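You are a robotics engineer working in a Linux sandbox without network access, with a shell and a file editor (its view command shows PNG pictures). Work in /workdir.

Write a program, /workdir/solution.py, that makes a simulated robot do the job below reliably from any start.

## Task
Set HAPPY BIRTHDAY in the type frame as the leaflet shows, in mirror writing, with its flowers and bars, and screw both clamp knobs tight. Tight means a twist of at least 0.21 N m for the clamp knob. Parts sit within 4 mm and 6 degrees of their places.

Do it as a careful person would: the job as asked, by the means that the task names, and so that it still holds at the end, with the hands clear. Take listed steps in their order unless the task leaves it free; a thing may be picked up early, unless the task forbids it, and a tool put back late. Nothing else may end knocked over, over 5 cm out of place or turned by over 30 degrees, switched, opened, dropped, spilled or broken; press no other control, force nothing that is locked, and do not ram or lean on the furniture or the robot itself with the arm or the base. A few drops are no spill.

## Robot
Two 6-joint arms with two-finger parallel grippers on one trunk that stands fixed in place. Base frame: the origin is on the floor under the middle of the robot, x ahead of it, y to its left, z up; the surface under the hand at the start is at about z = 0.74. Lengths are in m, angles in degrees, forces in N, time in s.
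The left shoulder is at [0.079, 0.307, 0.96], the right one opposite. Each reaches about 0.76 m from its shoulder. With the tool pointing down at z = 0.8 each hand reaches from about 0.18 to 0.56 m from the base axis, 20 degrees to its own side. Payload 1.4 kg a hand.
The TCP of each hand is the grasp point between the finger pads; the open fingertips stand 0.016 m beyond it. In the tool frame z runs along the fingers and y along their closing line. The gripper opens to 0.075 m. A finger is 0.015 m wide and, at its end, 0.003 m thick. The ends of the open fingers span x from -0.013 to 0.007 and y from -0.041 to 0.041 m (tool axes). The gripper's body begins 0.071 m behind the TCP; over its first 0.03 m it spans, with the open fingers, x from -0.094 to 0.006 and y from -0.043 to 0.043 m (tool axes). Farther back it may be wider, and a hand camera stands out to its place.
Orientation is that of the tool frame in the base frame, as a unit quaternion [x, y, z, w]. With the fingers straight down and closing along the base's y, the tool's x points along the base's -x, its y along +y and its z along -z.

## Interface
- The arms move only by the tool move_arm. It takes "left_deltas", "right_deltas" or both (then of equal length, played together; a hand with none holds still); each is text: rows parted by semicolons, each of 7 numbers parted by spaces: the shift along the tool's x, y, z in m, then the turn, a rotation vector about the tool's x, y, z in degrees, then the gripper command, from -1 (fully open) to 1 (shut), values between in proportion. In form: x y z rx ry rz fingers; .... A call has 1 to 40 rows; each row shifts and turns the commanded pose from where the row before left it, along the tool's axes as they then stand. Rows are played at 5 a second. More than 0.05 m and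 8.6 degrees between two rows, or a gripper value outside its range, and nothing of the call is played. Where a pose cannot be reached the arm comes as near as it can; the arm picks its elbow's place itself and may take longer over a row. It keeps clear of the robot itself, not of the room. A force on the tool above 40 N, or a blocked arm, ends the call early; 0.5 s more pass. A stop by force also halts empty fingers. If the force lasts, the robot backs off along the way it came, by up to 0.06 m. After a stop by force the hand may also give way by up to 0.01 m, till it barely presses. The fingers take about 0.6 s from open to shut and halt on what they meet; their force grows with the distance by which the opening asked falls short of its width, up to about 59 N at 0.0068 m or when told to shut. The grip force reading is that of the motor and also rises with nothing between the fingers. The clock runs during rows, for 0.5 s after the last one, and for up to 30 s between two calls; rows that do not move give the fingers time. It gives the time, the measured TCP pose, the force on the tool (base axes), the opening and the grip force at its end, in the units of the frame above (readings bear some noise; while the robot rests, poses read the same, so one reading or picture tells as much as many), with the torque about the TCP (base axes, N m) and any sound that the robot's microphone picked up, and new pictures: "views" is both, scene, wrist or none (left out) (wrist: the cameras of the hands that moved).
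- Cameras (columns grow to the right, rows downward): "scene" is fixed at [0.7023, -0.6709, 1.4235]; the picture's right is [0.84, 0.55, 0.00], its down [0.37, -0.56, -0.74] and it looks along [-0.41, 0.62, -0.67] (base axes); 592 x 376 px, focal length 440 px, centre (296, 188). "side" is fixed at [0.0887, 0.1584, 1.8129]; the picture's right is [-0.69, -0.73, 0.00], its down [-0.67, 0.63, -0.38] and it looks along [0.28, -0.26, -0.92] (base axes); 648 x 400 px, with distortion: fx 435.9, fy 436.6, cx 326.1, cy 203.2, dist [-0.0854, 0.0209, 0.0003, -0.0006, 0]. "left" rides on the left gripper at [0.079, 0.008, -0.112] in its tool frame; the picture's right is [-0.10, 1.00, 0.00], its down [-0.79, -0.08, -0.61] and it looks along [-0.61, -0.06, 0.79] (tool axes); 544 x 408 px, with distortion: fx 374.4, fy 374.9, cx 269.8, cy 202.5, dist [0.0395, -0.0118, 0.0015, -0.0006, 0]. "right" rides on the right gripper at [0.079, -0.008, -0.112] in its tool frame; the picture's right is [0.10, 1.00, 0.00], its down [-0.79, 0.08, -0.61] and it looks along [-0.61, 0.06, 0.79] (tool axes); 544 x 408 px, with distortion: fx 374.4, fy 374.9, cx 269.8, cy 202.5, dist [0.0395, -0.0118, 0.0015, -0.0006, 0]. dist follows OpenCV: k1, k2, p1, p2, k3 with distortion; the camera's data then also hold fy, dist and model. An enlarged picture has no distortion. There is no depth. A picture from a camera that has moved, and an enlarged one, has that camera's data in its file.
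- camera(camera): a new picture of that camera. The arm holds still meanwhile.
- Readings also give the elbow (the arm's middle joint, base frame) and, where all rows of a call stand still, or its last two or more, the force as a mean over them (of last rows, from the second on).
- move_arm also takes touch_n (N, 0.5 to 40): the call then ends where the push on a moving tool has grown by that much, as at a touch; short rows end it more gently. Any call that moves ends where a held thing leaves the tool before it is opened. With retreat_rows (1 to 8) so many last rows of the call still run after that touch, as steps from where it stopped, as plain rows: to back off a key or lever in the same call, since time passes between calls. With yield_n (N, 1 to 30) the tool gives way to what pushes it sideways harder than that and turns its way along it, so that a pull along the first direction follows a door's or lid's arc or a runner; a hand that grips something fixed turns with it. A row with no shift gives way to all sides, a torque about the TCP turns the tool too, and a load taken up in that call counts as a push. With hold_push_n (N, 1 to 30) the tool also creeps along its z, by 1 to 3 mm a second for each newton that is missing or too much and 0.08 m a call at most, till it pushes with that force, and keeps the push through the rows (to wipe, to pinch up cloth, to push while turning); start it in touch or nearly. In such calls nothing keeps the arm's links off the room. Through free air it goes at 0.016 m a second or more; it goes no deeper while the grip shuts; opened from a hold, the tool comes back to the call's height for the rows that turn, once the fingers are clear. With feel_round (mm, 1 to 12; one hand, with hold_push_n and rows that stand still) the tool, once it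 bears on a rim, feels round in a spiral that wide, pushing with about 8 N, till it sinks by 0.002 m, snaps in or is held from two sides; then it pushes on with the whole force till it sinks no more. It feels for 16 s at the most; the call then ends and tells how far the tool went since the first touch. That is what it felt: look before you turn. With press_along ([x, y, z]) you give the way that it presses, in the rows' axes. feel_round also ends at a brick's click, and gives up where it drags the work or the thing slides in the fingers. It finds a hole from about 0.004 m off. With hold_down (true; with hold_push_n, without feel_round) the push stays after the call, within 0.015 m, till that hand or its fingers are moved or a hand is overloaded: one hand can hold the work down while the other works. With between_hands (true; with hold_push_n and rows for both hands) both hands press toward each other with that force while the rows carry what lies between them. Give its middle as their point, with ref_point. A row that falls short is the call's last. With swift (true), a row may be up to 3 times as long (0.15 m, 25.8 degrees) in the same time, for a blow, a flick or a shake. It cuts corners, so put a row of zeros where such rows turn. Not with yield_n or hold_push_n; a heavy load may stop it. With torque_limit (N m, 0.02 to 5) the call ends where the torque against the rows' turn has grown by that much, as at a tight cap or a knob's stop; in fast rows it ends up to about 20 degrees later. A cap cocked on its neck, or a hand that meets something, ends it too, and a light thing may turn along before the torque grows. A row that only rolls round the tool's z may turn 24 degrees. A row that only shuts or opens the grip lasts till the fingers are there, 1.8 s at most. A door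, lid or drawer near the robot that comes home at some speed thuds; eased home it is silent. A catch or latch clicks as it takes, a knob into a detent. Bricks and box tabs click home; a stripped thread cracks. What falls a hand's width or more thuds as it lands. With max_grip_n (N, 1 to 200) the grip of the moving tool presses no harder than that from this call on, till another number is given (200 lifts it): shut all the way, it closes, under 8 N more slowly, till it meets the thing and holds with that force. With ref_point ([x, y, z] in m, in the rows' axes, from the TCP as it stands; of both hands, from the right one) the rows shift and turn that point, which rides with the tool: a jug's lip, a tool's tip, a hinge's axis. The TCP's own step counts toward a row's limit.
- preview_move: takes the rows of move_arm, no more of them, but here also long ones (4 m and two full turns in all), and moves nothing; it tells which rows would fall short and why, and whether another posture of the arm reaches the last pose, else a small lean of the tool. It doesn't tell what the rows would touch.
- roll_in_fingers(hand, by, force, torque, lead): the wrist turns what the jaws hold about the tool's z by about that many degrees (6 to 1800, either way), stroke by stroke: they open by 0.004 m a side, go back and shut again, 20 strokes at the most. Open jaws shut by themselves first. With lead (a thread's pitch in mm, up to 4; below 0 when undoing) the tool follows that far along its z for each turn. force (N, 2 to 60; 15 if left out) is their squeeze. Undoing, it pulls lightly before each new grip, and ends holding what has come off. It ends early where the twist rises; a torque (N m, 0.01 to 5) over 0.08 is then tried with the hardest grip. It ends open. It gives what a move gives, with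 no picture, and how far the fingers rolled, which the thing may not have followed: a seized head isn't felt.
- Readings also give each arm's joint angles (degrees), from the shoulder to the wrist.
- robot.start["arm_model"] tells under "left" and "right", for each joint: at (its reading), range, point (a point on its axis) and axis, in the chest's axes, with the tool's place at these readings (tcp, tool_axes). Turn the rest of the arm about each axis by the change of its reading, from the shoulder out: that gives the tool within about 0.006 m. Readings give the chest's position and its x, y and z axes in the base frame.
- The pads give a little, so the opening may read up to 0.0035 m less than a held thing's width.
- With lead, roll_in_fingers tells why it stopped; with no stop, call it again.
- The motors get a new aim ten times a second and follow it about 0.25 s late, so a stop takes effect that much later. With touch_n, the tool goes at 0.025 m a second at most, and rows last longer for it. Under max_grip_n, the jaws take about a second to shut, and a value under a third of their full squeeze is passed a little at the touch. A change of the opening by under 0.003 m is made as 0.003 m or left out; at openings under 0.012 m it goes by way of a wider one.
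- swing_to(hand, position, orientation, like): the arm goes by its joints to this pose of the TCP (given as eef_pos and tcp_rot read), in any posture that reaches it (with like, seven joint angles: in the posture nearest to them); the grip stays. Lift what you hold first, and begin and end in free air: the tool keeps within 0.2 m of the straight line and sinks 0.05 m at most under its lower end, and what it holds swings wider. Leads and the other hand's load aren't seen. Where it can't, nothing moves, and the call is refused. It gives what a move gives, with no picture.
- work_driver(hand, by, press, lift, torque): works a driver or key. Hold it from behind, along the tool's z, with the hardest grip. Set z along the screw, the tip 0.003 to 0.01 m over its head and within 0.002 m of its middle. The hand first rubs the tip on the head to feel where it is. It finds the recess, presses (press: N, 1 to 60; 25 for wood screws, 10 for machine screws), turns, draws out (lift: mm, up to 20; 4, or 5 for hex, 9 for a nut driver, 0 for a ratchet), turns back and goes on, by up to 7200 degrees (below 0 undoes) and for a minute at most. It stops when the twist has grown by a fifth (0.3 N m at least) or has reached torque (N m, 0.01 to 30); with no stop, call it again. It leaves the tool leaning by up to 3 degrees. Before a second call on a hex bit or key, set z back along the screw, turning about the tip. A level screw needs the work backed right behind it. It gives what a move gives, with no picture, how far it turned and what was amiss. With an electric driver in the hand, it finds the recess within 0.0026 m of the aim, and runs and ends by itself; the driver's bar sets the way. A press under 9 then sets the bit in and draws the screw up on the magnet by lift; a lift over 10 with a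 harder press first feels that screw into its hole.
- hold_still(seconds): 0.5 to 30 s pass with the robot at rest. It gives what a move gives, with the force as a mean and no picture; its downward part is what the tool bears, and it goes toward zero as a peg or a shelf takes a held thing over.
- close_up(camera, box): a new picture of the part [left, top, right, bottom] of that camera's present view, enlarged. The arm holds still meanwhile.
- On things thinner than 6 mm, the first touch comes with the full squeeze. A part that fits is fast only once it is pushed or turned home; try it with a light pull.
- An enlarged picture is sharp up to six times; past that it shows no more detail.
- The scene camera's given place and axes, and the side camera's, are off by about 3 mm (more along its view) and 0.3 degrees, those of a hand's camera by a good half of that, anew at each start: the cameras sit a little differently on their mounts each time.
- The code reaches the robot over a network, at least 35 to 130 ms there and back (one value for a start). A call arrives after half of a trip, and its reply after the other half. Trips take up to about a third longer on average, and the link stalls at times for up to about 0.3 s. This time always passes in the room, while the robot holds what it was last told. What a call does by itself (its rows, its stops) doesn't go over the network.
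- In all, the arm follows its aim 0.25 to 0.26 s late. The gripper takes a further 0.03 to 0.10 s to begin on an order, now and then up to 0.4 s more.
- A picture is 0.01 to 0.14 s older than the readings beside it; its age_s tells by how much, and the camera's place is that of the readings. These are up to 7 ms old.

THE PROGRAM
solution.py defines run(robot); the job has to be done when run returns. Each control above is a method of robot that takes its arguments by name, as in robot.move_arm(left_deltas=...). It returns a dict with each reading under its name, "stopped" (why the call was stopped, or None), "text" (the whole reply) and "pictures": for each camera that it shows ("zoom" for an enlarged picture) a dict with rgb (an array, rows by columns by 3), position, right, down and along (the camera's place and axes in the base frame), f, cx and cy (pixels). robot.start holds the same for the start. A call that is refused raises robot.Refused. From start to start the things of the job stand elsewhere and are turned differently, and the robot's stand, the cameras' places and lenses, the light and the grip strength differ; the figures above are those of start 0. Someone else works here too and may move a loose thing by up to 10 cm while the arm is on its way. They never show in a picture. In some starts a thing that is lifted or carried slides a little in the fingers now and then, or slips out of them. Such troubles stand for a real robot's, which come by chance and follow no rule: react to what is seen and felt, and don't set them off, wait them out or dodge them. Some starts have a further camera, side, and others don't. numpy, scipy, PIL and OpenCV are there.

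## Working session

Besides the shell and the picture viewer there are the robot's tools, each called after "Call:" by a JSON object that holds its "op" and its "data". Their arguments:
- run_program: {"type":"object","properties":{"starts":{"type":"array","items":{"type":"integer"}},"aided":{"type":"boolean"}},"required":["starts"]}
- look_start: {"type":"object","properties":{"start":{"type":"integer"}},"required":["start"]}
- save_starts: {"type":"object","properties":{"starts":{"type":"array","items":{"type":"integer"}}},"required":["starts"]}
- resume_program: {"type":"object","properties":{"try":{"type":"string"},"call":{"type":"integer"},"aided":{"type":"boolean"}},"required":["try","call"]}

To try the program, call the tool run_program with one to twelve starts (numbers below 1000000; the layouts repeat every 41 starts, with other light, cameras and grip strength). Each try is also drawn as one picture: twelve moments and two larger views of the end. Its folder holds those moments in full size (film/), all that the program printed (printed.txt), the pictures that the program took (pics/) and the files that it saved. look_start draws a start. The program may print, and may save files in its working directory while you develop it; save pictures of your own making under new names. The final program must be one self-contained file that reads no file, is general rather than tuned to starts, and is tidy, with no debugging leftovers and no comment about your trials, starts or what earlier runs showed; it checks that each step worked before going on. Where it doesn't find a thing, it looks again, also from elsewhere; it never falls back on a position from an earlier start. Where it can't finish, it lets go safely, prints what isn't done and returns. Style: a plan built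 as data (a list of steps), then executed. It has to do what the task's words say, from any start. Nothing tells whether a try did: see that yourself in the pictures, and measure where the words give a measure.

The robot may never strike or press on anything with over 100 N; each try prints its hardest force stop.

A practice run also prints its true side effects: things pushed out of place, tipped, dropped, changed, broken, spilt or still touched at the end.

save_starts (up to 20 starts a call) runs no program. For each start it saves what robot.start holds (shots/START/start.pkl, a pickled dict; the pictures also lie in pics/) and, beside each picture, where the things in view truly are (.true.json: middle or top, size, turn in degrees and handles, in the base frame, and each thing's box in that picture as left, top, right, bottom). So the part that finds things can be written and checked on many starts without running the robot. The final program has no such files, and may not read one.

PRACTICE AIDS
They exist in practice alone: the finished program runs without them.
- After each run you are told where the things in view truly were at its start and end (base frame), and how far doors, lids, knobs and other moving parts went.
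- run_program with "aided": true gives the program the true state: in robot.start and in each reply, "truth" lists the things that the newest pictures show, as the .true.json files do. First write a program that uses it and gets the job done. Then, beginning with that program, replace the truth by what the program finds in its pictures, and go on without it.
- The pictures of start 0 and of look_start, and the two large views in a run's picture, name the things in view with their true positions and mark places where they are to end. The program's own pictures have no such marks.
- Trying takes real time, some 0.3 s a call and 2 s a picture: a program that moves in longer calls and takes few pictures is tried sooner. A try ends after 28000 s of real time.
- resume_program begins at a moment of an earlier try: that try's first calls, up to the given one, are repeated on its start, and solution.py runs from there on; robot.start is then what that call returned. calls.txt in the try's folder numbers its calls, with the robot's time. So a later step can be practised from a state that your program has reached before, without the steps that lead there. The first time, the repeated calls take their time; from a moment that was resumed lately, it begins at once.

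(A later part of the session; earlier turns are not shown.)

```bash
cd /workdir; sed -n 880,1330p solution.py
```

```text
    options = [(share + 0.3 * gain / most + 0.05 * lies_flat + (0.2 * inkiness(witnesses, kind, T) if kind in WIDTH else 0), T, lies_flat)
               for gain, share, T, lies_flat in options if share > 0.58 and gain > 0]
    return max(options, key=lambda option: option[0])[1:] if options else None
# ---------------------------------------------------------------- what is where

# An arm's errors, six numbers each. LOCAL and STRETCH change as it moves; STRETCH counts only with the elbow nearly straight.
MOUNT, ZERO, FLEX, LASH, LENS, LOCAL, STRETCH = range(7)
ARM_DOUBT = np.array([spread(3, 1), np.array([1.5, 1.5, 2, 2.5, 2.5, 3]) * DEG, np.array([0, .06, .06, .3, .3, .3]) * DEG,
                      np.full(6, 0.05 * DEG), spread(1.7, 0.2), np.full(6, 0.08 * DEG), np.array([7, 7, 2, 0, 0, 0]) * MM])
PLAY = np.array([0.17, 0.05, 0.04, 0.09, 0.1, 0.07]) * DEG
LYING_FLAT = np.r_[20 * MM, 20 * MM, 0.15 * MM, 0.15 * DEG, 0.15 * DEG, 30 * DEG]
ROWS = ('*HAPPY*', 'BIRTHDAY')
STOCK = Counter(''.join(ROWS), bar=2, clamp=1, knob=2)
LEAST_SHARE = {'frame': 0.45, 'clamp': 0.55, 'bar': 0.65, 'knob': 0.5, **dict.fromkeys(WIDTH, 0.6)}
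WEIGHT = {'bar': 0.3, 'knob': 0.5, 'clamp': 1.5}
GATE, TABLE_FRONT, SAFE_LEAD = 35, 0.235, 0.15


@dataclass(eq=False)
class Thing:
    """merit tells how well it has been seen, and lead by how much, over all views, a block's letter has beaten other readings."""
    kind: str
    T: np.ndarray
    merit: float = 0.0
    lead: float = 0.0
    missed: int = 0
    placed: bool = False
    place: np.ndarray = None
    failures: tuple = ()

    @property
    def sure(self):
        return self.placed or (self.merit > LEAST_SHARE[self.kind] + 0.08 and not self.missed)

    @property
    def unread(self):
        return self.kind in WIDTH and self.lead < SAFE_LEAD and not self.placed

    @property
    def shape(self):
        return SHAPES[self.kind]

    @property
    def middle(self):
        return apply(self.T, self.shape.middle)

    @property
    def solids(self):
        return self.shape.solids.at(self.T)


def likenesses(kind, T, near):
    """Of the poses in which a thing at T looks the same, the one most like near."""
    if kind == 'knob':
        return T @ turn(heading(inv(T) @ near) * Z)
    return T @ turn(np.pi * Z) if kind in TWO_WAYS and T[:3, 0] @ near[:3, 0] < 0 else T


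def convincing(kind, fit, least_shown, hemmed_in=False):
    """Whether a fit shows the thing. Among other wood, a block shows little but its letter."""
    return (fit is not None and (fit.share > LEAST_SHARE[kind] or (hemmed_in and kind in WIDTH and fit.telling > 0.72))
            and fit.shown > least_shown and fit.count >= 15)


class World:
    """A Kalman filter over the poses of the things and the errors of the arms and their cameras."""

    def __init__(self):
        self.cov, self.slots, self.errors = np.zeros((0, 0)), {}, {}
        self.things, self.frame, self.easel, self.grey, self.joints = [], None, Solids([]), {}, {}
        self.frame_guess, self.found_at, self.held, self.paper = None, [], dict.fromkeys(SIDE), np.zeros((0, 3))
        for hand in SIDE:
            self.errors[hand] = np.zeros_like(ARM_DOUBT)
            self.errors[hand][LASH] = PLAY
            self.renew(hand, ARM_DOUBT.ravel())

    def renew(self, key, doubt):
        """Forget how sure the filter was about key."""
        if key not in self.slots:
            self.slots[key] = len(self.cov) + np.arange(len(doubt))
            self.cov = np.pad(self.cov, (0, len(doubt)))
        i = self.slots[key]
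        self.cov[i], self.cov[:, i] = 0, 0
        self.cov[i, i] = doubt ** 2

    def add(self, thing, doubt=LYING_FLAT):
        if thing not in self.things:
            self.things.append(thing)
        self.renew(thing, doubt)
        return thing

    def remove(self, thing):
        if thing not in self.things:
            return
        self.things.remove(thing)
        gone = self.slots.pop(thing)
        self.cov = np.delete(np.delete(self.cov, gone, 0), gone, 1)
        self.slots = {key: i - 6 * (i[0] > gone[0]) for key, i in self.slots.items()}

    def loosen(self, thing, mm, degrees):
        i = self.slots[thing][[0, 1, 5]]
        self.cov[i, i] += np.array([mm * MM, mm * MM, degrees * DEG]) ** 2

    def make_room(self, block):
        """A block that is slid into its place pushes those on its right into theirs."""
        for thing in self.things:
            if thing.placed and thing.kind in WIDTH and abs(thing.place - block.place)[0, 3] < MM:
                gap = (self.in_frame(thing.T) - thing.place)[1, 3]
                if gap > 2.5 * MM:
                    thing.T = shift((MM - gap) * self.frame.T[:3, 1]) @ thing.T
                    self.loosen(thing, 1.5, 2)

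    def loose(self, kind):
        return [thing for thing in self.things if thing.kind == kind and thing.sure and not thing.placed]

    def lacking(self):
        return STOCK - Counter(thing.kind for thing in [*self.things, *self.held.values()] if thing and thing.sure)

    def in_frame(self, T):
        return inv(self.frame.T) @ T

    def load(self, hand):
        return WEIGHT.get(self.held[hand].kind, 0.1) if self.held[hand] else 0.0

    def solids(self, without=(), near=None, within=0.0):
        return Solids.join([self.easel] + [thing.solids for thing in self.things if thing not in without and (
            near is None or np.linalg.norm(thing.T[:2, 3] - near[:2]) < within + thing.shape.radius)])

    @property
    def cruise(self):
        """The height at which the hand and its load pass over everything on the table."""
        return max([TABLE + STUD_TOP] + [apply(thing.T, thing.shape.corners)[:, 2].max() for thing in self.things]) + 14 * MM

    def floor(self, p):
        inside = self.frame is not None and (abs(apply(inv(self.frame.T), p)[:2]) < INSIDE).all()
        return TABLE + BED * inside

    # The arms as they truly stand.

    def note_joints(self, hand, q, lash):
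        if hand in self.joints:
            moved = abs(q - self.joints[hand][0])
            keep = np.exp(-moved.max() / (15 * DEG)) * np.where(moved > 0.15 * DEG, 0.85, 0.99)
            for part in (LOCAL, STRETCH):
                i = self.slots[hand].reshape(-1, 6)[part]
                self.errors[hand][part] *= keep
                self.cov[i] *= keep[:, None]
                self.cov[:, i] *= keep
                self.cov[i, i] += ARM_DOUBT[part] ** 2 * (1 - keep ** 2)
        self.joints[hand] = q, lash

    def stretch(self, hand):
        return np.clip((50 - self.joints[hand][0][2] / DEG) / 26, 0, 1.1) ** 2

    def mount(self, hand):
        e = self.errors[hand]
        return nudge(shift(shoulder(hand)), e[MOUNT] + self.stretch(hand) * e[STRETCH]) @ shift(-shoulder(hand))

    def bends(self, hand, q, lash):
        e = self.errors[hand]
        return e[ZERO] + e[FLEX] * weight_torques(hand, q, self.load(hand)) - e[LASH] * lash + e[LOCAL]

    def angles(self, hand):
        q, lash = self.joints[hand]
        return q + self.bends(hand, q, lash)

    def tool(self, hand):
        return self.mount(hand) @ fk(hand, self.angles(hand))

    def angles_for(self, hand, T):
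        return ik(hand, inv(self.mount(hand)) @ T)

    def strain(self, hand, T):
        q = self.angles_for(hand, T)
        read = q - self.errors[hand][ZERO]
        gap = stand_gap(fk(hand, read))
        cost = strain(read) + (np.maximum(0, 0.025 - gap) / 0.007) ** 2
        return np.where((q[..., 2] > BEND + 12 * DEG) & (gap > 0.004), cost, np.inf)

    def lens(self, hand):
        return nudge(HAND_CAMERA[hand], self.errors[hand][LENS])

    def aim(self, view):
        """Give the view its camera's pose; return how that pose depends on the filter's state."""
        hand = view.hand
        tool, (q, lash) = self.tool(hand), self.joints[hand]
        view.T = tool @ self.lens(hand)
        J = carry(view.eye - tool[:3, 3]) @ jacobian(hand, self.angles(hand))
        return np.hstack([carry(view.eye - shoulder(hand)), J, J * weight_torques(hand, q, self.load(hand)), -J * lash,
                          np.kron(np.eye(2), tool[:3, :3]), J, self.stretch(hand) * np.eye(6)])

    # Learning from pictures.

    def relation(self, view, thing):
        """State indices, their effect on the pose in which the view sees the thing, and that pose's covariance."""
        J = self.aim(view)
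        J = np.hstack([np.eye(6), -carry(thing.T[:3, 3] - view.eye) @ J])
        i = np.r_[self.slots[thing], self.slots[view.hand]]
        return i, J, J @ self.cov[np.ix_(i, i)] @ J.T

    def absorb(self, view, thing, fit):
        """Take a fit in, unless it disagrees with what is known."""
        i, J, S = self.relation(view, thing)
        sight, rough = thing.middle - view.eye, {'knob': 3, 'clamp': 2}.get(thing.kind, 1)
        noise = np.diag(spread(0.15 * rough, 0.15 * rough * MM / thing.shape.radius / DEG) ** 2)
        noise[:3, :3] += np.outer(sight, sight) * (0.15 * rough * MM / thing.shape.radius) ** 2
        r = offset(thing.T, likenesses(thing.kind, fit.T, thing.T))
        r = r + np.linalg.solve(fit.info + np.diag(spread(100, 60) ** -2), fit.pull)
        gain = np.linalg.solve(np.eye(6) + fit.info @ (S + noise), fit.info)
        if r @ gain @ r > GATE:
            return False
        cross = self.cov[:, i] @ J.T
        step = cross @ gain @ r
        self.cov -= cross @ ((gain + gain.T) / 2) @ cross.T
        for key, slot in self.slots.items():
            if isinstance(key, Thing):
                key.T = nudge(key.T, step[slot])
            else:
                self.errors[key] += step[slot].reshape(self.errors[key].shape)
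        self.aim(view)
        thing.missed = 0
        if thing.kind not in WIDTH or unit(view.eye - thing.middle)[2] > LEGIBLE:
            thing.merit = max(thing.merit, fit.share * fit.shown * min(1, 0.4 + 0.6 * view.detail(thing.middle)))
        return True

    def balance(self, view):
        """Balance a view's colours on the bare table."""
        pixels = grid(*[np.linspace(4, n - 5, 40) for n in view.size])
        points = view.on_plane(pixels, TABLE)
        bare = ((points[:, :2] > (0.28, -0.5)) & (points[:, :2] < (0.7, 0.5))).all(1) & (view.sample(view.free, pixels) > 0)
        bare[bare] = ~self.solids().hide(points[bare], view.eye, 5 * MM)
        if bare.sum() > 60 or view.hand not in self.grey:
            self.grey[view.hand] = np.median(view.sample(view.rgb, pixels[bare] if bare.any() else pixels), 0) + 1.0
        view.balance(self.grey[view.hand])

    def around(self, T, kind, without):
        return self.solids([*without, *(t for t in self.things if t.missed)], T[:3, 3], SHAPES[kind].radius + 0.06)

    def track(self, view, thing, most_play):
        """Fit a known thing near where it is expected; return whether it was there."""
        far = view.detail(thing.middle) < 0.4 and np.linalg.norm(thing.middle - view.eye) > 0.23
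        if far or view.shows(apply(thing.T, thing.shape.edges[:, :3])).sum() < 30:
            return False
        S = self.relation(view, thing)[2]
        play = 2.5 * np.sqrt(S.diagonal()[:3].max() + S[5, 5] * thing.shape.radius ** 2)
        if play > most_play:
            return False
        doubt = 2 * S + np.diag(spread(0.4, 0.3 * MM / thing.shape.radius / DEG) ** 2)
        others = self.around(thing.T, thing.kind, [thing])
        fit = fit_edges(view, thing.shape, thing.T, doubt, play, others)
        least_shown = (0.25 if play < 5 * MM else 0.5) * (0.4 if thing.shape.radius > 0.05 else 1)
        slid = seek_ends(view, thing.shape, fit, doubt, others, 48 * MM) if thing.kind in LONG and not thing.placed else None
        if convincing(thing.kind, slid, least_shown):
            fit, thing.T = slid, thing.T @ shift((inv(thing.T) @ slid.T)[0, 3] * X)
            self.loosen(thing, 2, 0)
        return convincing(thing.kind, fit, least_shown, thing.placed) and not self.jammed(thing, fit.T) and self.absorb(view, thing, fit)

    def jammed(self, thing, T):
        """Whether a block in the frame would, at T, reach well into another."""
        blocks = [t for t in self.things if t.placed and t.kind in WIDTH]
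        core = apply(T, prism(rectangle(WIDTH.get(thing.kind, 0) - 6 * MM, DEPTH - 6 * MM), WOOD / 3, WOOD / 2))
        return thing in blocks and Solids.join(t.solids for t in blocks if t is not thing).gap(core).min() < 0

    def track_loosely(self, view, things, slots, doubt):
        """The things that can be tracked with this much more doubt about part of the state, which is kept only if there are any."""
        before = self.cov.copy()
        self.cov[slots, slots] += doubt ** 2
        found = {thing for thing in things if self.track(view, thing, 25 * MM)}
        self.cov = self.cov if found else before
        return found

    def fit_freely(self, view, thing):
        """The pose in which the view shows a thing if it need not lie flat; None if it is not there."""
        tilt = min(10 * DEG, 4 * MM / thing.shape.radius)
        doubt = self.relation(view, thing)[2] + np.diag(np.r_[2 * MM, 2 * MM, 4 * MM, tilt, tilt, tilt / 2] ** 2)
        others = self.around(thing.T, thing.kind, [thing])
        fit = fit_edges(view, thing.shape, thing.T, doubt, 8 * MM, others)
        if thing.kind in LONG:
            fit = seek_ends(view, thing.shape, fit, doubt, others, 24 * MM) or fit
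        return fit.T if convincing(thing.kind, fit, 0.3, thing.placed) else None

    def fit_guess(self, view, kind, T, aimed, rivals):
        """Fit a guess that was made for the table's height, with the camera thought to be at aimed."""
        top = SHAPES[kind].corners[:, 2].max()
        T = view.T @ inv(aimed) @ T
        pixel = view.pixels(apply(T, top * Z)[None])
        floor = self.floor(view.on_plane(pixel, TABLE + BED + top)[0])
        T = flat(*view.on_plane(pixel, floor + top)[0, :2], heading(T), floor)
        play = 4 * MM if kind in WIDTH else 9 * MM
        probe = self.add(Thing(kind, T), np.r_[play / 2, play / 2, LYING_FLAT[2:5], 4 * DEG])
        S = self.relation(view, probe)[2]
        self.remove(probe)
        fit = fit_edges(view, SHAPES[kind], T, S + np.diag(spread(0.5, 0.5) ** 2), play, self.around(T, kind, rivals))
        if fit is not None and kind in LONG:
            fit.share = min(fit.share, fit.telling + 0.1)
        return fit

    def take_guess(self, view, options, aimed, seen, only_known):
        """Fit the best of these (score, kind, pose) guesses at one spot, and match it with a known thing or add it."""
        spot = (view.T @ inv(aimed) @ options[0][2])[:3, 3]
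        rivals = [t for t in self.things if t is not self.frame and np.linalg.norm(t.T[:2, 3] - spot[:2]) < 0.018]
        if any(t in seen for t in rivals):
            return
        fits = [(score, kind, self.fit_guess(view, kind, T, aimed, rivals)) for score, kind, T in options
                if score > max(0.66, options[0][0] - 0.1)]
        fits = [(score + fit.share, kind, fit) for score, kind, fit in fits if convincing(kind, fit, 0.85 if kind in WIDTH else 0.5 if kind in LONG else 0.7)]
        if not fits:
            return
        _, kind, fit = max(fits, key=lambda entry: entry[0])
        spot = fit.T[:3, 3]
        known = [t for t in self.things if t.kind == kind and t not in seen and np.linalg.norm(t.T[:3, 3] - spot) < 0.08]
        thing = next((t for t in sorted(known, key=lambda t: np.linalg.norm(t.T[:3, 3] - spot)) if self.absorb(view, t, fit)), None)
        if thing is None:
            if only_known or (kind in WIDTH and unit(view.eye - spot)[2] < LEGIBLE + 0.05):
                return
            if any(t.placed or (t.kind != kind and t.merit > fit.share and not t.missed) for t in rivals):
                return
            thing = self.add(Thing(kind, flat(*spot[:2], heading(fit.T), self.floor(spot))))
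            if not self.absorb(view, thing, fit):
                return self.remove(thing)
            for rival in rivals:
                self.remove(rival)
        seen.add(thing)

    def read(self, view, thing):
        """Read a block's letter again if the view is good; return the block, or a new one in its stead if it was misread."""
        top = apply(thing.T, prism(rectangle(WIDTH[thing.kind], DEPTH), WOOD, RELIEF))
        if (view.detail(thing.middle) < 0.75 or unit(view.eye - thing.middle)[2] < LEGIBLE or not view.shows(np.linspace(top, top[::-1], 5)).all()
                or self.around(thing.T, thing.kind, [thing]).hide(top, view.eye, 0).any()):
            return thing
        scores = read_letter(view, thing.T)
        thing.lead += scores.pop((thing.kind, 1)) - max(scores.values())
        if thing.lead > -0.02:
            return thing
        kind, way = max(scores, key=scores.get)
        self.remove(thing)
        return self.add(Thing(kind, thing.T @ turn(np.arccos(way) * Z), thing.merit, -thing.lead), LYING_FLAT * [0.1, 0.1, 1, 1, 1, 0.1])

    def find_bars(self, view, kind, seen):
        size, aimed = BAR if kind == 'bar' else CLAMP, view.T

        def wanted(points):
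            return ~self.easel.hide(points, view.eye, 0.01) & (self.frame.solids.gap(points - 0.01 * Z) > 0.002)

        for T in find_rectangles(view, 0.7 * size[2], [size[:2]], np.arange(0, 180, 3) * DEG, kind == 'bar', wanted):
            top = apply(T, grid(np.linspace(-0.07, 0.07, 15), [-0.003, 0.003], [0.7 * size[2]]))
            shown = top[view.shows(top) & ~self.easel.hide(top, view.eye, 0.01)]
            if len(shown) < 14 or Solids.join(t.solids for t in self.things if t in seen or t.placed).gap(top).min() < 0:
                continue
            _, red, yellow = tints(view.sample(view.colour, view.pixels(shown)))
            on_table = top[:, 0].min() > self.frame.T[0, 3] - TABLE_FRONT
            if on_table and np.mean(red > 0.2 if kind == 'bar' else (red < 0.2) & (yellow < 0.25)) > 0.8:
                self.take_guess(view, [(0.7, kind, T @ shift(x * MM * X)) for x in (0, -15, 15, -30, 30, -45, 45)], aimed, seen, False)

    def find_frame(self, view):
        """Seek the frame. Its parallel edges also fit a rail's width off, so it is taken only once it wins clearly."""
        def fits(guesses):
            found = [fit_edges(view, SHAPES['frame'], T, np.diag(spread(6, 2) ** 2), 7 * MM, Solids([])) for T in guesses]
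            return sorted((fit for fit in found if fit is not None and fit.shown > 0.45), key=lambda fit: -fit.share)

        outlines, turns = [2 * INSIDE, 2 * (INSIDE + RAIL)], np.arange(-15, 16, 2.5) * DEG
        found = fits(find_rectangles(view, RAIL_TOP, outlines, turns, False, lambda p: abs(p[:, 1]) < 0.4)[:3])
        found = found and fits(found[0].T @ shift(d * RAIL) for d in grid([-1, 0, 1], [-1, 0, 1], [0]))
        if found and found[0].share > 0.6:
            best = found[0]
            self.frame_guess = flat(*best.T[:2, 3], heading(best.T))
            rivals = [fit.share for fit in found if np.linalg.norm(offset(fit.T, best.T)[:2]) > RAIL / 2]
            if best.shown > 0.5 and best.share > 0.14 + max(rivals + [0.62]):
                self.frame = self.add(Thing('frame', self.frame_guess, placed=True))
                if not self.absorb(view, self.frame, best):
                    self.frame = self.remove(self.frame)

    def observe(self, view):
        """Learn from a balanced view; return the things that it showed."""
        seen = set()

        def track_all(most_play):
            for thing in sorted(self.things, key=lambda t: (t is not self.frame, -view.detail(t.middle))):
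                if thing not in seen and self.track(view, thing, most_play):
                    seen.add(thing)

        def wanted(point):
            known = Solids.join(t.solids for t in self.things if t in seen or t.placed)
            return not self.easel.hide(point[None], view.eye, 0.015)[0] and known.gap(point[None] - 0.008 * Z)[0] > 0.002

        track_all(10 * MM)
        if not seen:
            seen |= self.track_loosely(view, self.things, self.slots[view.hand].reshape(-1, 6)[LOCAL, 3:5], 0.8 * DEG)
        for only_known in (True, False, False)[len(seen) > 1:]:
            aimed = view.T
            for options in find_small_things(view, wanted):
                self.take_guess(view, options, aimed, seen, only_known)
            track_all(25 * MM)
            if not only_known and np.linalg.norm(offset(aimed, view.T)[3:]) < DEG:
                break
        if self.frame is None:
            self.find_frame(view)
        else:
            self.weed(view, seen)
            self.note_paper(view)
        return {self.read(view, thing) if thing.unread else thing for thing in seen if thing in self.things}

    def weed(self, view, seen):
        """Seek the things that may have been nudged, note those that are gone, seek the long ones anew, and forget what is not there."""
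        empty = not self.held[view.hand]
        for thing in [t for t in self.things if seen and t not in seen and t.sure and (not t.placed or (t.kind in WIDTH and empty))]:
            seen |= self.track_loosely(view, [thing], self.slots[thing][[0, 1, 5]], np.array([1, 1, 0.7 / thing.shape.radius]) * 2.5 * MM)
        for thing in [t for t in self.things if t not in seen and not t.placed]:
            top = apply(thing.T, thing.shape.corners[thing.shape.corners[:, 2] > 0.01] * [1.1, 1.1, 1])
            clear = view.shows(top) & ~self.around(thing.T, thing.kind, [thing]).hide(top, view.eye, 0)
            thing.missed += bool(seen) and clear.mean() > 0.8 and view.detail(thing.middle) > 0.9
        for kind in LONG:
            if kind in self.lacking():
                self.find_bars(view, kind, seen)
        for thing in list(self.things):
            spare = not thing.sure and STOCK[thing.kind] and not self.lacking()[thing.kind]
            if spare or thing.missed > 1 or self.easel.gap(thing.middle[None])[0] < -3 * MM:
                self.remove(thing)

    def note_paper(self, view):
        """Remember the points on the table where the view shows the printed card."""
        above = view.from_above(TABLE, 5 * MM, 0.4)
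        if above is not None:
            points, colour, seen = above
            _, red, yellow = tints(colour)
            points = points[cv2.morphologyEx((seen & (red > 0.06) & (yellow < 0.12)).astype(np.uint8), cv2.MORPH_OPEN, np.ones((7, 7))) > 0]
            points = points[~Solids.join([self.easel, self.frame.solids]).hide(points, view.eye, 0.02)]
            self.paper = np.unique(np.vstack([self.paper, (points / (4 * MM)).round() * 4 * MM]), axis=0)

    def wood(self, view):
        """Points on the table where the view shows wood or brass."""
        above = view.from_above(TABLE, 5 * MM, 0.15)
        if above is None:
            return np.zeros((0, 3))
        points, colour, seen = above
        _, red, yellow = tints(colour)
        warm = (seen & (red + yellow > 0.28) & (yellow > 0.04) & (red > 0.08)).astype(np.uint8)
        wide = cv2.dilate(cv2.morphologyEx(warm, cv2.MORPH_OPEN, np.ones((12, 12))), np.ones((5, 5)))
        points = points[cv2.erode(warm, np.ones((2, 2))) > wide]
        return points[~self.easel.hide(points, view.eye, 0.02)]

    def strays(self, sightings):
        """Of the wood seen from each eye, the points that no sure thing accounts for; and the places of the unsure things."""
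        known, lacking = Solids.join(thing.solids for thing in self.things if thing.sure), self.lacking()
        unsure = [t for t in self.things if (lacking[t.kind] and not t.sure) or (t.unread and WIDTH.keys() & lacking)]
        return np.vstack([points[~known.hide(points, eye, 0.024 * (eye[2] - TABLE))] for eye, points in sightings]
                         + [apply(t.T, t.shape.corners) for t in unsure])

# ---------------------------------------------------------------- moving an arm

FULL_OPENING = 0.075
```

```bash
cd /workdir; sed -n 1330,1780p solution.py
```

```text
FULL_OPENING = 0.075
# A joint that moves one way stays behind its aim by  way * (a + b |torque|) + c own weight's torque + d + e load's torque.
FRICTION = np.array([[.27, 0, 0, 0, 0], [.4, .1, -.03, 0, -.7], [.45, .06, 0, 0, -.7]] + [[.58, .13, 0, 0, -5]] * 3) * DEG
FRICTION_DOUBT = np.array([[.1, 0, 0, .03, 0], [.2, .04, .06, .1, .4], [.2, .05, .06, .1, .4]] + [[.2, .1, .15, .08, 3]] * 3) * DEG
SCATTER = np.array([0.12, 0.25, 0.28, 0.14, 0.14, 0.14]) * DEG
JOINT_SETS = np.array(list(itertools.product((False, True), repeat=6)))


class Trouble(Exception):
    """A step did not go as it should."""


def eased(n):
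    """n rising shares of a way, slow at both ends."""
    pace = np.minimum(1, np.minimum(np.arange(n) + 1, n - np.arange(n) - 0.4) / 2.5)
    return np.cumsum(pace) / pace.sum()


class Arm:
    """One arm. Poses given to it are true poses; it makes up for the joints' errors, play and friction."""

    def __init__(self, robot, world, hand):
        self.robot, self.world, self.hand = robot, world, hand
        self.friction = FRICTION.copy()
        self.friction_cov = np.array([np.diag(d ** 2) for d in FRICTION_DOUBT])
        self.opening, self.view = FULL_OPENING, None
        self.grasp = self.first_grasp = self.held_width = self.dropped = None
        self.grasp_share, self.bumps, self.command_known = 0.0, 0, False
        self.q, self.lash = None, np.zeros(6)
        self.read(robot.start)
        self.command = fk(hand, self.q)

    @property
    def tool(self):
        return self.world.tool(self.hand)

    @property
    def held(self):
        return self.world.held[self.hand]

    def read(self, reply):
        q = np.array(reply[self.hand + '_joint angles'])[[0, 1, 3, 4, 5, 6]] * DEG
        J = jacobian(self.hand, q)[:3]
        miss = reply[self.hand + '_eef_pos'] - fk(self.hand, q)[:3, 3]
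        q = q + J.T @ np.linalg.solve(J @ J.T + 0.02 * np.eye(3), miss)
        if self.q is not None:
            self.lash = np.clip(self.lash + (q - self.q) / PLAY, -1, 1)
        self.q, self.width, self.reply = q, reply[self.hand + '_grip_width'], reply
        self.world.note_joints(self.hand, q, self.lash)

    def drag_terms(self, q, way):
        own, whole = [weight_torques(self.hand, q, load) for load in (0, self.world.load(self.hand))]
        return np.c_[way, way * abs(whole), own, np.ones(6), whole - own]

    def learn_friction(self, way):
        behind, all_terms = ik(self.hand, self.command) - self.q, self.drag_terms(self.q, way)
        if abs(way * (behind - (all_terms * self.friction).sum(1))).max() > 2 * DEG:
            self.command_known = False
        for j, terms in enumerate(all_terms if self.command_known else ()):
            self.friction_cov[j, 3, 3] += (0.15 * SCATTER[j]) ** 2
            miss, gain = behind[j] - terms @ self.friction[j], self.friction_cov[j] @ terms
            if way[j]:
                doubt = terms @ gain + SCATTER[j] ** 2 + miss ** 2 / 4
                self.friction[j] += gain * miss / doubt
                self.friction_cov[j] -= np.outer(gain, gain) / doubt

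    def learn_drift(self, way):
        """With the elbow nearly straight, a millimetre's error in the commanded pose is a degree of the elbow: take it out."""
        aim = ik(self.hand, self.command)
        if way[2] and self.q[2] < BEND + 35 * DEG:
            miss = aim[2] - self.q[2] - (self.drag_terms(self.q, way) * self.friction)[2].sum()
            self.command = fk(self.hand, aim - 0.7 * miss * np.array([0, -0.5, 1, -0.5, 0, 0]))

    def send(self, poses, rest=0, **options):
        """Play commanded poses as rows, then rest rows; a row that falls short is the last."""
        rows, fingers, before = [], 1 - 2 * self.opening / FULL_OPENING, self.command
        for T in poses:
            step = inv(before) @ T
            spin = rotvec(step[:3, :3])
            n = int(max(np.linalg.norm(step[:3, 3]) / 0.048, np.linalg.norm(spin) / (8.4 * DEG))) + 1
            rows += [[*(step[:3, 3] @ rot(spin * k / n) / n), *(spin / n / DEG), fingers] for k in range(n)]
            before = T
        rows += [[0, 0, 0, 0, 0, 0, fingers]] * rest
        self.command = before
        for k in range(0, len(rows), 40):
            text = ';'.join(' '.join(f'{v:.7f}' for v in row) for row in rows[k:k + 40])
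            self.read(self.robot.move_arm(**{self.hand + '_deltas': text}, **options))
            if self.reply['stopped'] or 'out of reach' in self.reply['text']:
                self.command, self.command_known = fk(self.hand, self.q), False
                break
        reason = self.reply['stopped']
        if self.held and (self.width < self.held_width / 2 or 'left the tool' in (reason or '')):
            self.dropped, self.world.held[self.hand] = self.held.kind, None
            raise Trouble(f'the {self.dropped} slipped from the fingers')
        if reason:
            raise Trouble(f'the {self.hand} arm was {reason}')

    def swing(self, q):
        """Go by the joints to these readings; afterwards the commanded pose is known exactly."""
        T = fk(self.hand, q)
        self.robot.swing_to(hand=self.hand, position=T[:3, 3].tolist(), orientation=Rotation.from_matrix(T[:3, :3]).as_quat().tolist(),
                            like=(np.insert(q, 2, 0) / DEG).tolist())
        self.command, self.command_known = T, True
        self.send([], rest=2)

    def follow(self, path, rest=2, touching=False, **options):
        """Lead the true joint angles through path, aiming ahead of each joint by its friction."""
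        before, q, way, ways, aims = self.world.angles(self.hand), self.q, np.zeros(6), [], []
        start, roam = self.q, abs(np.array(path) - before).max(0)
        for angles in path:
            way = np.where((abs(angles - before) > 0.004 * DEG) & (roam > 0.06 * DEG), np.sign(angles - before), way)
            lash = np.where(way == 0, self.lash, way)
            q = angles - self.world.bends(self.hand, q + angles - before, lash)
            if not aims:
                aims.append(start + (self.drag_terms(start, 0.8 * way) * self.friction).sum(1))
            aims.append(q + (self.drag_terms(q, way) * self.friction).sum(1))
            ways.append(way)
            before = angles
        lowest = np.maximum(LOW + DEG, [-9, -9, BEND + 8 * DEG, -9, -9, -9])
        self.send([fk(self.hand, np.clip(aim, lowest, HIGH - DEG)) for aim in aims], rest, **options)
        last = np.vstack([start, *path])[-4:]
        sure = (way * (self.q - start) > 0.3 * DEG) & (np.array(ways[-3:]) == way).all(0)
        self.lash = np.where(abs(last[-1] - last[0]) > 0.5 * DEG, way, self.lash) if len(path) > 3 else self.lash
        self.world.joints[self.hand] = self.q, self.lash
        if not touching:
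            moved = np.sign(self.q - start) * (abs(self.q - start) > 0.3 * DEG)
            self.learn_drift(moved if len(path) < 3 else way * sure)
            self.learn_friction(way * sure)

    def glide(self, *goals, pace=10 * MM, **options):
        """Move the tool along straight lines through these poses."""
        T, path = self.tool, []
        for goal in goals:
            d = offset(T, goal)
            n = int(max(np.linalg.norm(d[:3]) / pace, np.linalg.norm(d[3:]) / (0.35 * DEG * pace / MM))) + 2
            path += [self.world.angles_for(self.hand, nudge(T, d * share)) for share in eased(n)]
            T = goal
        self.follow(path, **options)

    def settle(self, goal, tolerance, point):
        """Trim the pose until the tool's point is within tolerance (a nudge) of where goal has it.

        Each joint that is moved brings its own scatter, so only the most useful ones are; one that sticks is urged harder.
        """
        urge = np.zeros(6)
        for attempt in itertools.count():
            self.resync()
            T, angles = self.tool, self.world.angles(self.hand)
            miss = offset(T @ shift(point), goal @ shift(point)) / tolerance
            J = carry(T[:3, :3] @ point) @ jacobian(self.hand, angles) / tolerance[:, None]
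            choices = []
            for used in JOINT_SETS:
                A = J * used
                step = np.linalg.solve(A.T @ A + np.eye(6) / (8 * DEG) ** 2, A.T @ miss)
                choices.append((((miss - A @ step) ** 2).sum() + 0.5 * ((A * SCATTER) ** 2).sum(), step))
            step = min(choices, key=lambda choice: choice[0])[1]
            if abs(miss).max() < (1 if attempt < 4 else 2) or attempt == 7 or not step.any():
                return abs(miss).max()
            urge *= urge * step > 0
            self.follow([angles + (step + urge) * share for share in ((0.6, 1) if abs(step).max() > DEG else (1,))], rest=1)
            stuck = (self.world.angles(self.hand) - angles) * step < 0.3 * step ** 2
            urge = stuck * np.clip(urge + 0.7 * step, -0.8 * DEG, 0.8 * DEG)

    def bulk(self):
        """Points on the hand and on what it holds, in the tool's frame."""
        points = hand_points(self.opening, self.width)
        return np.vstack([points, apply(self.grasp, self.held.shape.corners)]) if self.held else points

    def route(self, q0, q1):
        """Joint angles from q0 to q1 that arch over the things on the table; None if something is in the way."""
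        mount, zero, points = self.world.mount(self.hand), self.world.errors[self.hand][ZERO], self.bulk()

        def gap(q):
            return min(self.world.easel.gap(apply(mount @ fk(self.hand, q), points)).min(), stand_gap(fk(self.hand, q - zero)))

        poses = mount @ fk(self.hand, np.linspace(q0, q1, 9))
        length = max(max(np.linalg.norm(d[:3]) / 0.045, np.linalg.norm(d[3:]) / (8 * DEG)) for d in map(offset, poses, poses[1:]))
        low, high = [apply(T, points)[:, 2].min() for T in (poses[0], poses[-1])]
        margin = min(0.014, gap(q0) - 0.004, gap(q1) - 0.004)
        path = []
        for share in eased(int(8 * length) + 4):
            T, height = mount @ fk(self.hand, q0 + (q1 - q0) * share), low + (high - low) * share
            arch = min(1, 8 * length * min(share, 1 - share)) * max(0, self.world.cruise + 12 * MM - height)
            for lift in height + np.array([arch, 0]) - apply(T, points)[:, 2].min():
                lifted = shift(lift * Z) @ T
                q = self.world.angles_for(self.hand, lifted if lift > 0 or np.isfinite(self.world.strain(self.hand, lifted)) else T)
                if gap(q) > margin:
                    path.append(q)
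                    break
            else:
                return None
        return path

    def rise(self):
        """Lift the hand till it is above everything on the table."""
        goal = self.above(self.tool)
        if (goal - self.tool)[2, 3] > 6 * MM:
            self.glide(goal, rest=1)
        self.resync()

    def resync(self):
        """In free air, make the commanded pose known again."""
        if not self.command_known and stand_gap(self.command) > 0.02:
            with suppress(self.robot.Refused):
                self.swing(self.q + (self.drag_terms(self.q, np.zeros(6)) * self.friction).sum(1))

    def travel(self, goal):
        """Go through free air to a pose above the things, if need be drawing the hand in on the way."""
        self.rise()
        hand, base = self.hand, shoulder(self.hand) * [1, 1, 0]
        q0, q1 = self.world.angles(hand), self.world.angles_for(hand, goal)
        azimuth = -SIDE[hand] * np.clip((q0[0] + q1[0]) / 2, -40 * DEG, 50 * DEG)
        middles = [np.r_[ik(hand, downward(base + rot(azimuth * Z) @ p, azimuth))[:5], (q0[5] + q1[5]) / 2] for p in ([.36, 0, .86], [.32, 0, 1])]
        drawn = [[self.world.angles_for(hand, shift(d * unit((base - T[:3, 3]) * [1, 1, 0])) @ T) for T in (self.tool, goal)] for d in (0.08, 0.16)]
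        detours = [[]] + [[q] for q in [*middles, *drawn[0], *drawn[1]]] + [[a, q, b] for (a, b), q in itertools.product(drawn, middles)]
        for vias in detours:
            poses = [self.world.mount(hand) @ fk(hand, q) for q in vias]
            if all(np.isfinite(self.world.strain(hand, T)) and self.world.easel.gap(apply(T, self.bulk())).min() > 0.012 for T in poses):
                legs = [self.route(a, b) for a, b in zip([q0, *vias], [*vias, q1])]
                if None not in legs:
                    self.follow(sum(legs, []))
                    if np.linalg.norm(offset(self.tool, goal)[:3]) < 0.03:
                        return self.resync()
                    break
        raise Trouble(f'no free way for the {hand} arm')

    def home(self):
        s = SIDE[self.hand]
        return downward([0.21, 0.45 * s, 0.98], 45 * DEG * s)

    @property
    def parked(self):
        return np.linalg.norm(offset(self.tool, self.home())[:3]) < 0.04

    def park(self):
        if not self.parked:
            self.travel(self.home())

    def above(self, T):
        """T, raised till the hand and its load are over everything on the table."""
        return raised(T, max(0, self.world.cruise - apply(T, self.bulk())[:, 2].min()))

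    def picture(self):
        """A picture from the hand's camera, once the arm is at rest."""
        if self.world.stretch(self.hand) > 0.2:
            self.send([], rest=3)
        for _ in range(3):
            picture = self.robot.camera(camera=self.hand)['pictures'][self.hand]
            if (abs(offset(fk(self.hand, self.q) @ HAND_CAMERA[self.hand], camera_pose(picture))) < spread(1.3, 0.25)).all():
                break
            self.send([], rest=2)
        return View(picture, self.hand)

    def blind_view(self):
        """What the camera could see past the shut fingers, for planning a look."""
        view = View(self.robot.start['pictures'][self.hand], self.hand)
        view.T = HAND_CAMERA[self.hand]
        view.cover(np.vstack([FINGER, FINGER * [1, -1, 1]]))
        view.cover(prism(rectangle(0.096, 0.14, (-0.042, 0)), -0.09, -0.056))
        return view

    def take(self, thing, grasp):
        self.world.held[self.hand], self.held_width = thing, self.width
        self.grasp, self.first_grasp, self.grasp_share, self.bumps = grasp, grasp, 0.0, 0

    def fingers(self, opening, **options):
        self.opening = float(np.clip(opening, 0, FULL_OPENING))
        if opening:
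            self.world.held[self.hand] = None
        self.send([], rest=1, **options)


# ---------------------------------------------------------------- choosing a grip and a way in

TIP = np.array([0.001, 0, FINGERTIP])
FINGER_BODY = Solids.around(FINGER[:8], FINGER[4:])
RELAY_COST, SWITCH_COST, TURN_COST = 7, 1, 25


@dataclass
class Grip:
    """The tool's pose in a thing's own axes, and the thing's width between the fingers.

    A rough grip may turn the thing against the pads, and only serves to take it to a better place on the table.
    """
    T: np.ndarray
    width: float
    cost: float
    rough: bool = False


@dataclass
class Seat:
    """Where a thing goes, in the frame's axes: poses in free air, poses in touch, and how it lies when let go.

    It may hang that high when the fingers open by release each; they then shove it that far toward the far rail.
    """
    clear: list
    touch: list
    home: np.ndarray
    release: float
    axis: np.ndarray = None
    shove: float = 0.0
    stud: bool = False
    hang: float = 6.5 * MM


@dataclass
class Stroke:
    """The shut fingers of a hand, turned as T, go from start to end, aiming lower by press; that moves a thing by way."""
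    cost: float
    hand: str = None
    T: np.ndarray = None
    start: np.ndarray = None
    end: np.ndarray = None
    way: np.ndarray = None
    press: float = 0.0


@dataclass
class Move:
    """A thing at T is taken to a seat, or, with none, to wherever its grasp then allows."""
    cost: float
    thing: Thing
    T: np.ndarray
    hand: str
    grip: Grip
    seat: Seat
    opening: float = None


def distrust(tool, failed, width=20 * DEG):
    """A cost for turning the hand much as it was in these poses, in which it failed."""
    return sum(5 * np.exp(-(offset(tool, T)[3:] ** 2).sum() / width ** 2) for T in failed)


def gripping_faces(kind):
    """For each way to close on an upright thing: the turn, the width, places along it (mm) and the fingertips' height."""
    if kind == 'knob':
        return [(yaw * DEG, 2 * KNOB_RADIUS, [0], KNOB_HEAD + 2 * MM) for yaw in range(0, 180, 15)]
    if kind == 'clamp':
        return [(0, HANDLE[1], [0], CLAMP[2] + 6 * MM), (np.pi / 2, HANDLE[0], [0], CLAMP[2] + 5 * MM)]
    if kind == 'bar':
        return [(0, BAR[1], [0, -20, 20, -40, 40], 7 * MM)]
    return [(0, DEPTH, [0, -2, -4], WOOD - 9.5 * MM), (np.pi / 2, WIDTH[kind], [0], WOOD - 11 * MM)]


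def exact_grips(kind):
    slide = 20 if kind == 'bar' else 3
    return [Grip(downward([x * MM, 0, z], yaw + back, lean * DEG) @ shift(-TIP), width, ((lean - 12) / 25) ** 2 + (x / slide) ** 2 / 2)
            for yaw, width, places, z in gripping_faces(kind) for x, back, lean in itertools.product(places, (0, np.pi), range(-10, 45, 10))]


def pinch_lines(kind):
    """The ways across a thing that is not round, however it lies: the line, the width and its middle."""
    middle = SHAPES[kind].middle
    if kind == 'clamp':
        return ([(axis, HANDLE @ axis, (CLAMP[2] + HANDLE[2] / 2) * Z) for axis in (X, Y)]
                + [(axis, CLAMP @ axis, [x, 0, CLAMP[2] / 2]) for axis in (Y, Z) for x in (-0.025, 0.025)])
    if kind == 'bar':
        return [(axis, BAR @ axis, middle + x * X) for axis in (Y, Z) for x in (0, -0.035, 0.035, -0.073, 0.073)]
    return [(X, WIDTH[kind], middle), (Y, DEPTH, middle), (Z, RELIEF, middle)]


def squared(grasp, kind, width):
    """A rough grasp once the pads have turned the thing flat against them; the opening tells which faces they hold."""
    line = grasp[1, :3]
    level = unit(line * [1, 1, 0])
    options = [(level, width)] if kind == 'knob' else [(axis * np.copysign(1, axis @ line), across) for axis, across, _ in pinch_lines(kind)]
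    if kind in WIDTH:
        options.append((level, np.hypot(WIDTH[kind], DEPTH) - 2 * MM))
    axis, _ = min(options, key=lambda option: abs(option[1] - width - MM) / (8 * MM) - option[0] @ line)
    spin = np.cross(grasp[:3, :3] @ axis, Y)
    return turn(unit(spin + 1e-12) * np.arccos(min(1, axis @ line)), TIP) @ grasp


def rough_grips(kind):
    faces = [(*face, 0) for face in gripping_faces(kind)]
    skews, tilts = [0] if kind == 'knob' else [0, -8, 8, -16, 16], [0, -12, 12]
    if kind in WIDTH:
        faces = [(yaw, width, [0, 6 - (WIDTH[kind] + DEPTH - width) / 2 / MM], z, 0) for yaw, width, _, z, _ in faces]
        faces += [(s * np.arctan2(WIDTH[kind], DEPTH), np.hypot(WIDTH[kind], DEPTH), [0], WOOD - 9 * MM, 2) for s in (-1, 1)]
        faces += [(0, DEPTH, [0], WOOD - 4.5 * MM, 3)]
    elif kind != 'knob':
        width = (BAR if kind == 'bar' else CLAMP)[1]
        faces += [(0, width, [-66, -52, 52, 66] + [-32, 32] * (kind == 'clamp'), 8 * MM, 0)]
        skews, tilts = [0, -4, 4], [0, -10, 10, -20, 20, -28, 28]
    options = []
    for yaw, width, places, z, cost in faces:
        for x, back, skewed, tilt, lean in itertools.product(places, (0, 180), skews, tilts, [*range(-35, 45, 7), 46, 50]):
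            past = 6 * np.sin(lean * DEG) * (kind == 'knob')
            T = (flat(0, 0, yaw + back * DEG, z + max(0, abs(tilt) - 12) * 0.15 * MM) @ flat((x + past) * MM, 0, skewed * DEG, 0)
                 @ turn(tilt * DEG * X) @ downward(np.zeros(3), 0, lean * DEG))
            awry = (skewed / 12) ** 2 + (tilt / 9) ** 2 + abs(x) / 4 if kind in WIDTH else (skewed / 3) ** 2 + (tilt / 12) ** 2 + abs(x) / 30
            options.append(Grip(T @ shift(-TIP), width + 0.2 * MM * (abs(skewed) + abs(tilt)), cost + awry + (lean / 40) ** 2, True))
    return options


def any_grips(thing):
    """Grips for a thing that lies anyhow; the less deep the fingers reach, the dearer."""
    R, options = thing.T[:3, :3], []
    if thing.kind == 'knob':
        level = np.arctan2(R[2, 1], R[2, 0]) + np.pi / 2
        lines = [(rot((level + a * DEG) * Z)[:, 0], 2 * KNOB_RADIUS, (KNOB_HEAD + KNOB_TOP) / 2 * Z) for a in range(0, 180, 45)]
    else:
        lines = pinch_lines(thing.kind)
    for (axis, width, centre), sign, lean in itertools.product(lines, (1, -1), (-36, -28, -15, 0, 15, 30, 40, 46, 52)):
        if abs(R[2] @ axis) < 0.72:
            down = unit(axis * (R[2] @ axis) - R[2])
            T = pose(np.c_[np.cross(sign * axis, down), sign * axis, down], centre) @ turn(-lean * DEG * Y)
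            options += [Grip(T @ shift(depth * MM * Z - TIP), width, cost + (lean / 50) ** 2, True)
                        for depth, cost in ((4, 0), (1, 1), (-2.5, 4), (-4.5, 7), (-6, 11))]
    return options


GRIPS = {kind: exact_grips(kind) for kind in STOCK}


def block_seat(x, y, gap, height, shove):
    """A block goes in tipped back, so that the far finger clears the bar, and slides up to its right neighbour at this height."""
    home = flat(x - 1.5 * MM, y, -np.pi / 2, BED)
    tipped = turn(-20 * DEG * Y, home[:3, 3] - DEPTH / 2 * X) @ home
    clear, touch = [(0, gap, 24 * MM), (0, gap, height)], [(0, -3 * MM, height), (0, -2.5 * MM, -MM)]
    return Seat(*[[shift(p) @ tipped for p in points] for points in (clear, touch)], shift(1.5 * MM * X) @ home, 7 * MM, X, shove)


def bar_seat(x, gap, shove):
    """A bar goes in right end first, slides up to the side rail and is levelled."""
    home = flat(x - gap, 0, np.pi / 2, BED)
    corner = home[:3, 3] - [BAR[1] / 2, INSIDE[1] - 1 * MM, 0]
    clear, touch = [(0, 5, 24, 5), (0, 5, 3, 5)], [(0, -4, 2, 5), (0, -3.5, -1, 0)]
    return Seat(*[[shift(np.array(p[:3]) * MM) @ turn(p[3] * DEG * X, corner) @ turn(-15 * DEG * Y, corner) @ home for p in points]
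                  for points in (clear, touch)], shift(gap * bool(shove) * X) @ home, 3.5 * MM, X, shove)


def clamp_seat(x):
    """The clamp bar is slid up level to the type, above the studs' posts, then goes down like a spacing bar."""
    home = flat(x, 0, np.pi / 2, BED)
    corner = home[:3, 3] - [0, INSIDE[1] - 1 * MM, 0]
    back = (STUDS[0, 0] + 2.3 * MM - x + CLAMP[1] / 2) / 2 / MM
    clear = [(back, 5, 30, 0), (back, 5, 17, 0)]
    touch = [(3.5, 5, 16, 0), (2, 5, -0.5, 4.8), (1.5, -5, 0, 4.8), (1.5, -4.5, -2, 0)]
    return Seat(*[[shift(np.array(p[:3]) * MM) @ turn(p[3] * DEG * X, corner) @ home for p in points] for points in (clear, touch)],
                home, 3 * MM, hang=3.5 * MM)


def knob_seat(stud, yaw=0.0):
    """A knob is brought over its stud and pressed lightly onto it."""
    top = flat(*stud, yaw, STUD_TOP)
    return Seat([shift(z * MM * Z) @ top for z in (10, 3)], [shift(-8 * MM * Z) @ top], shift(-3 * MM * Z) @ top, 6 * MM, stud=True)
```

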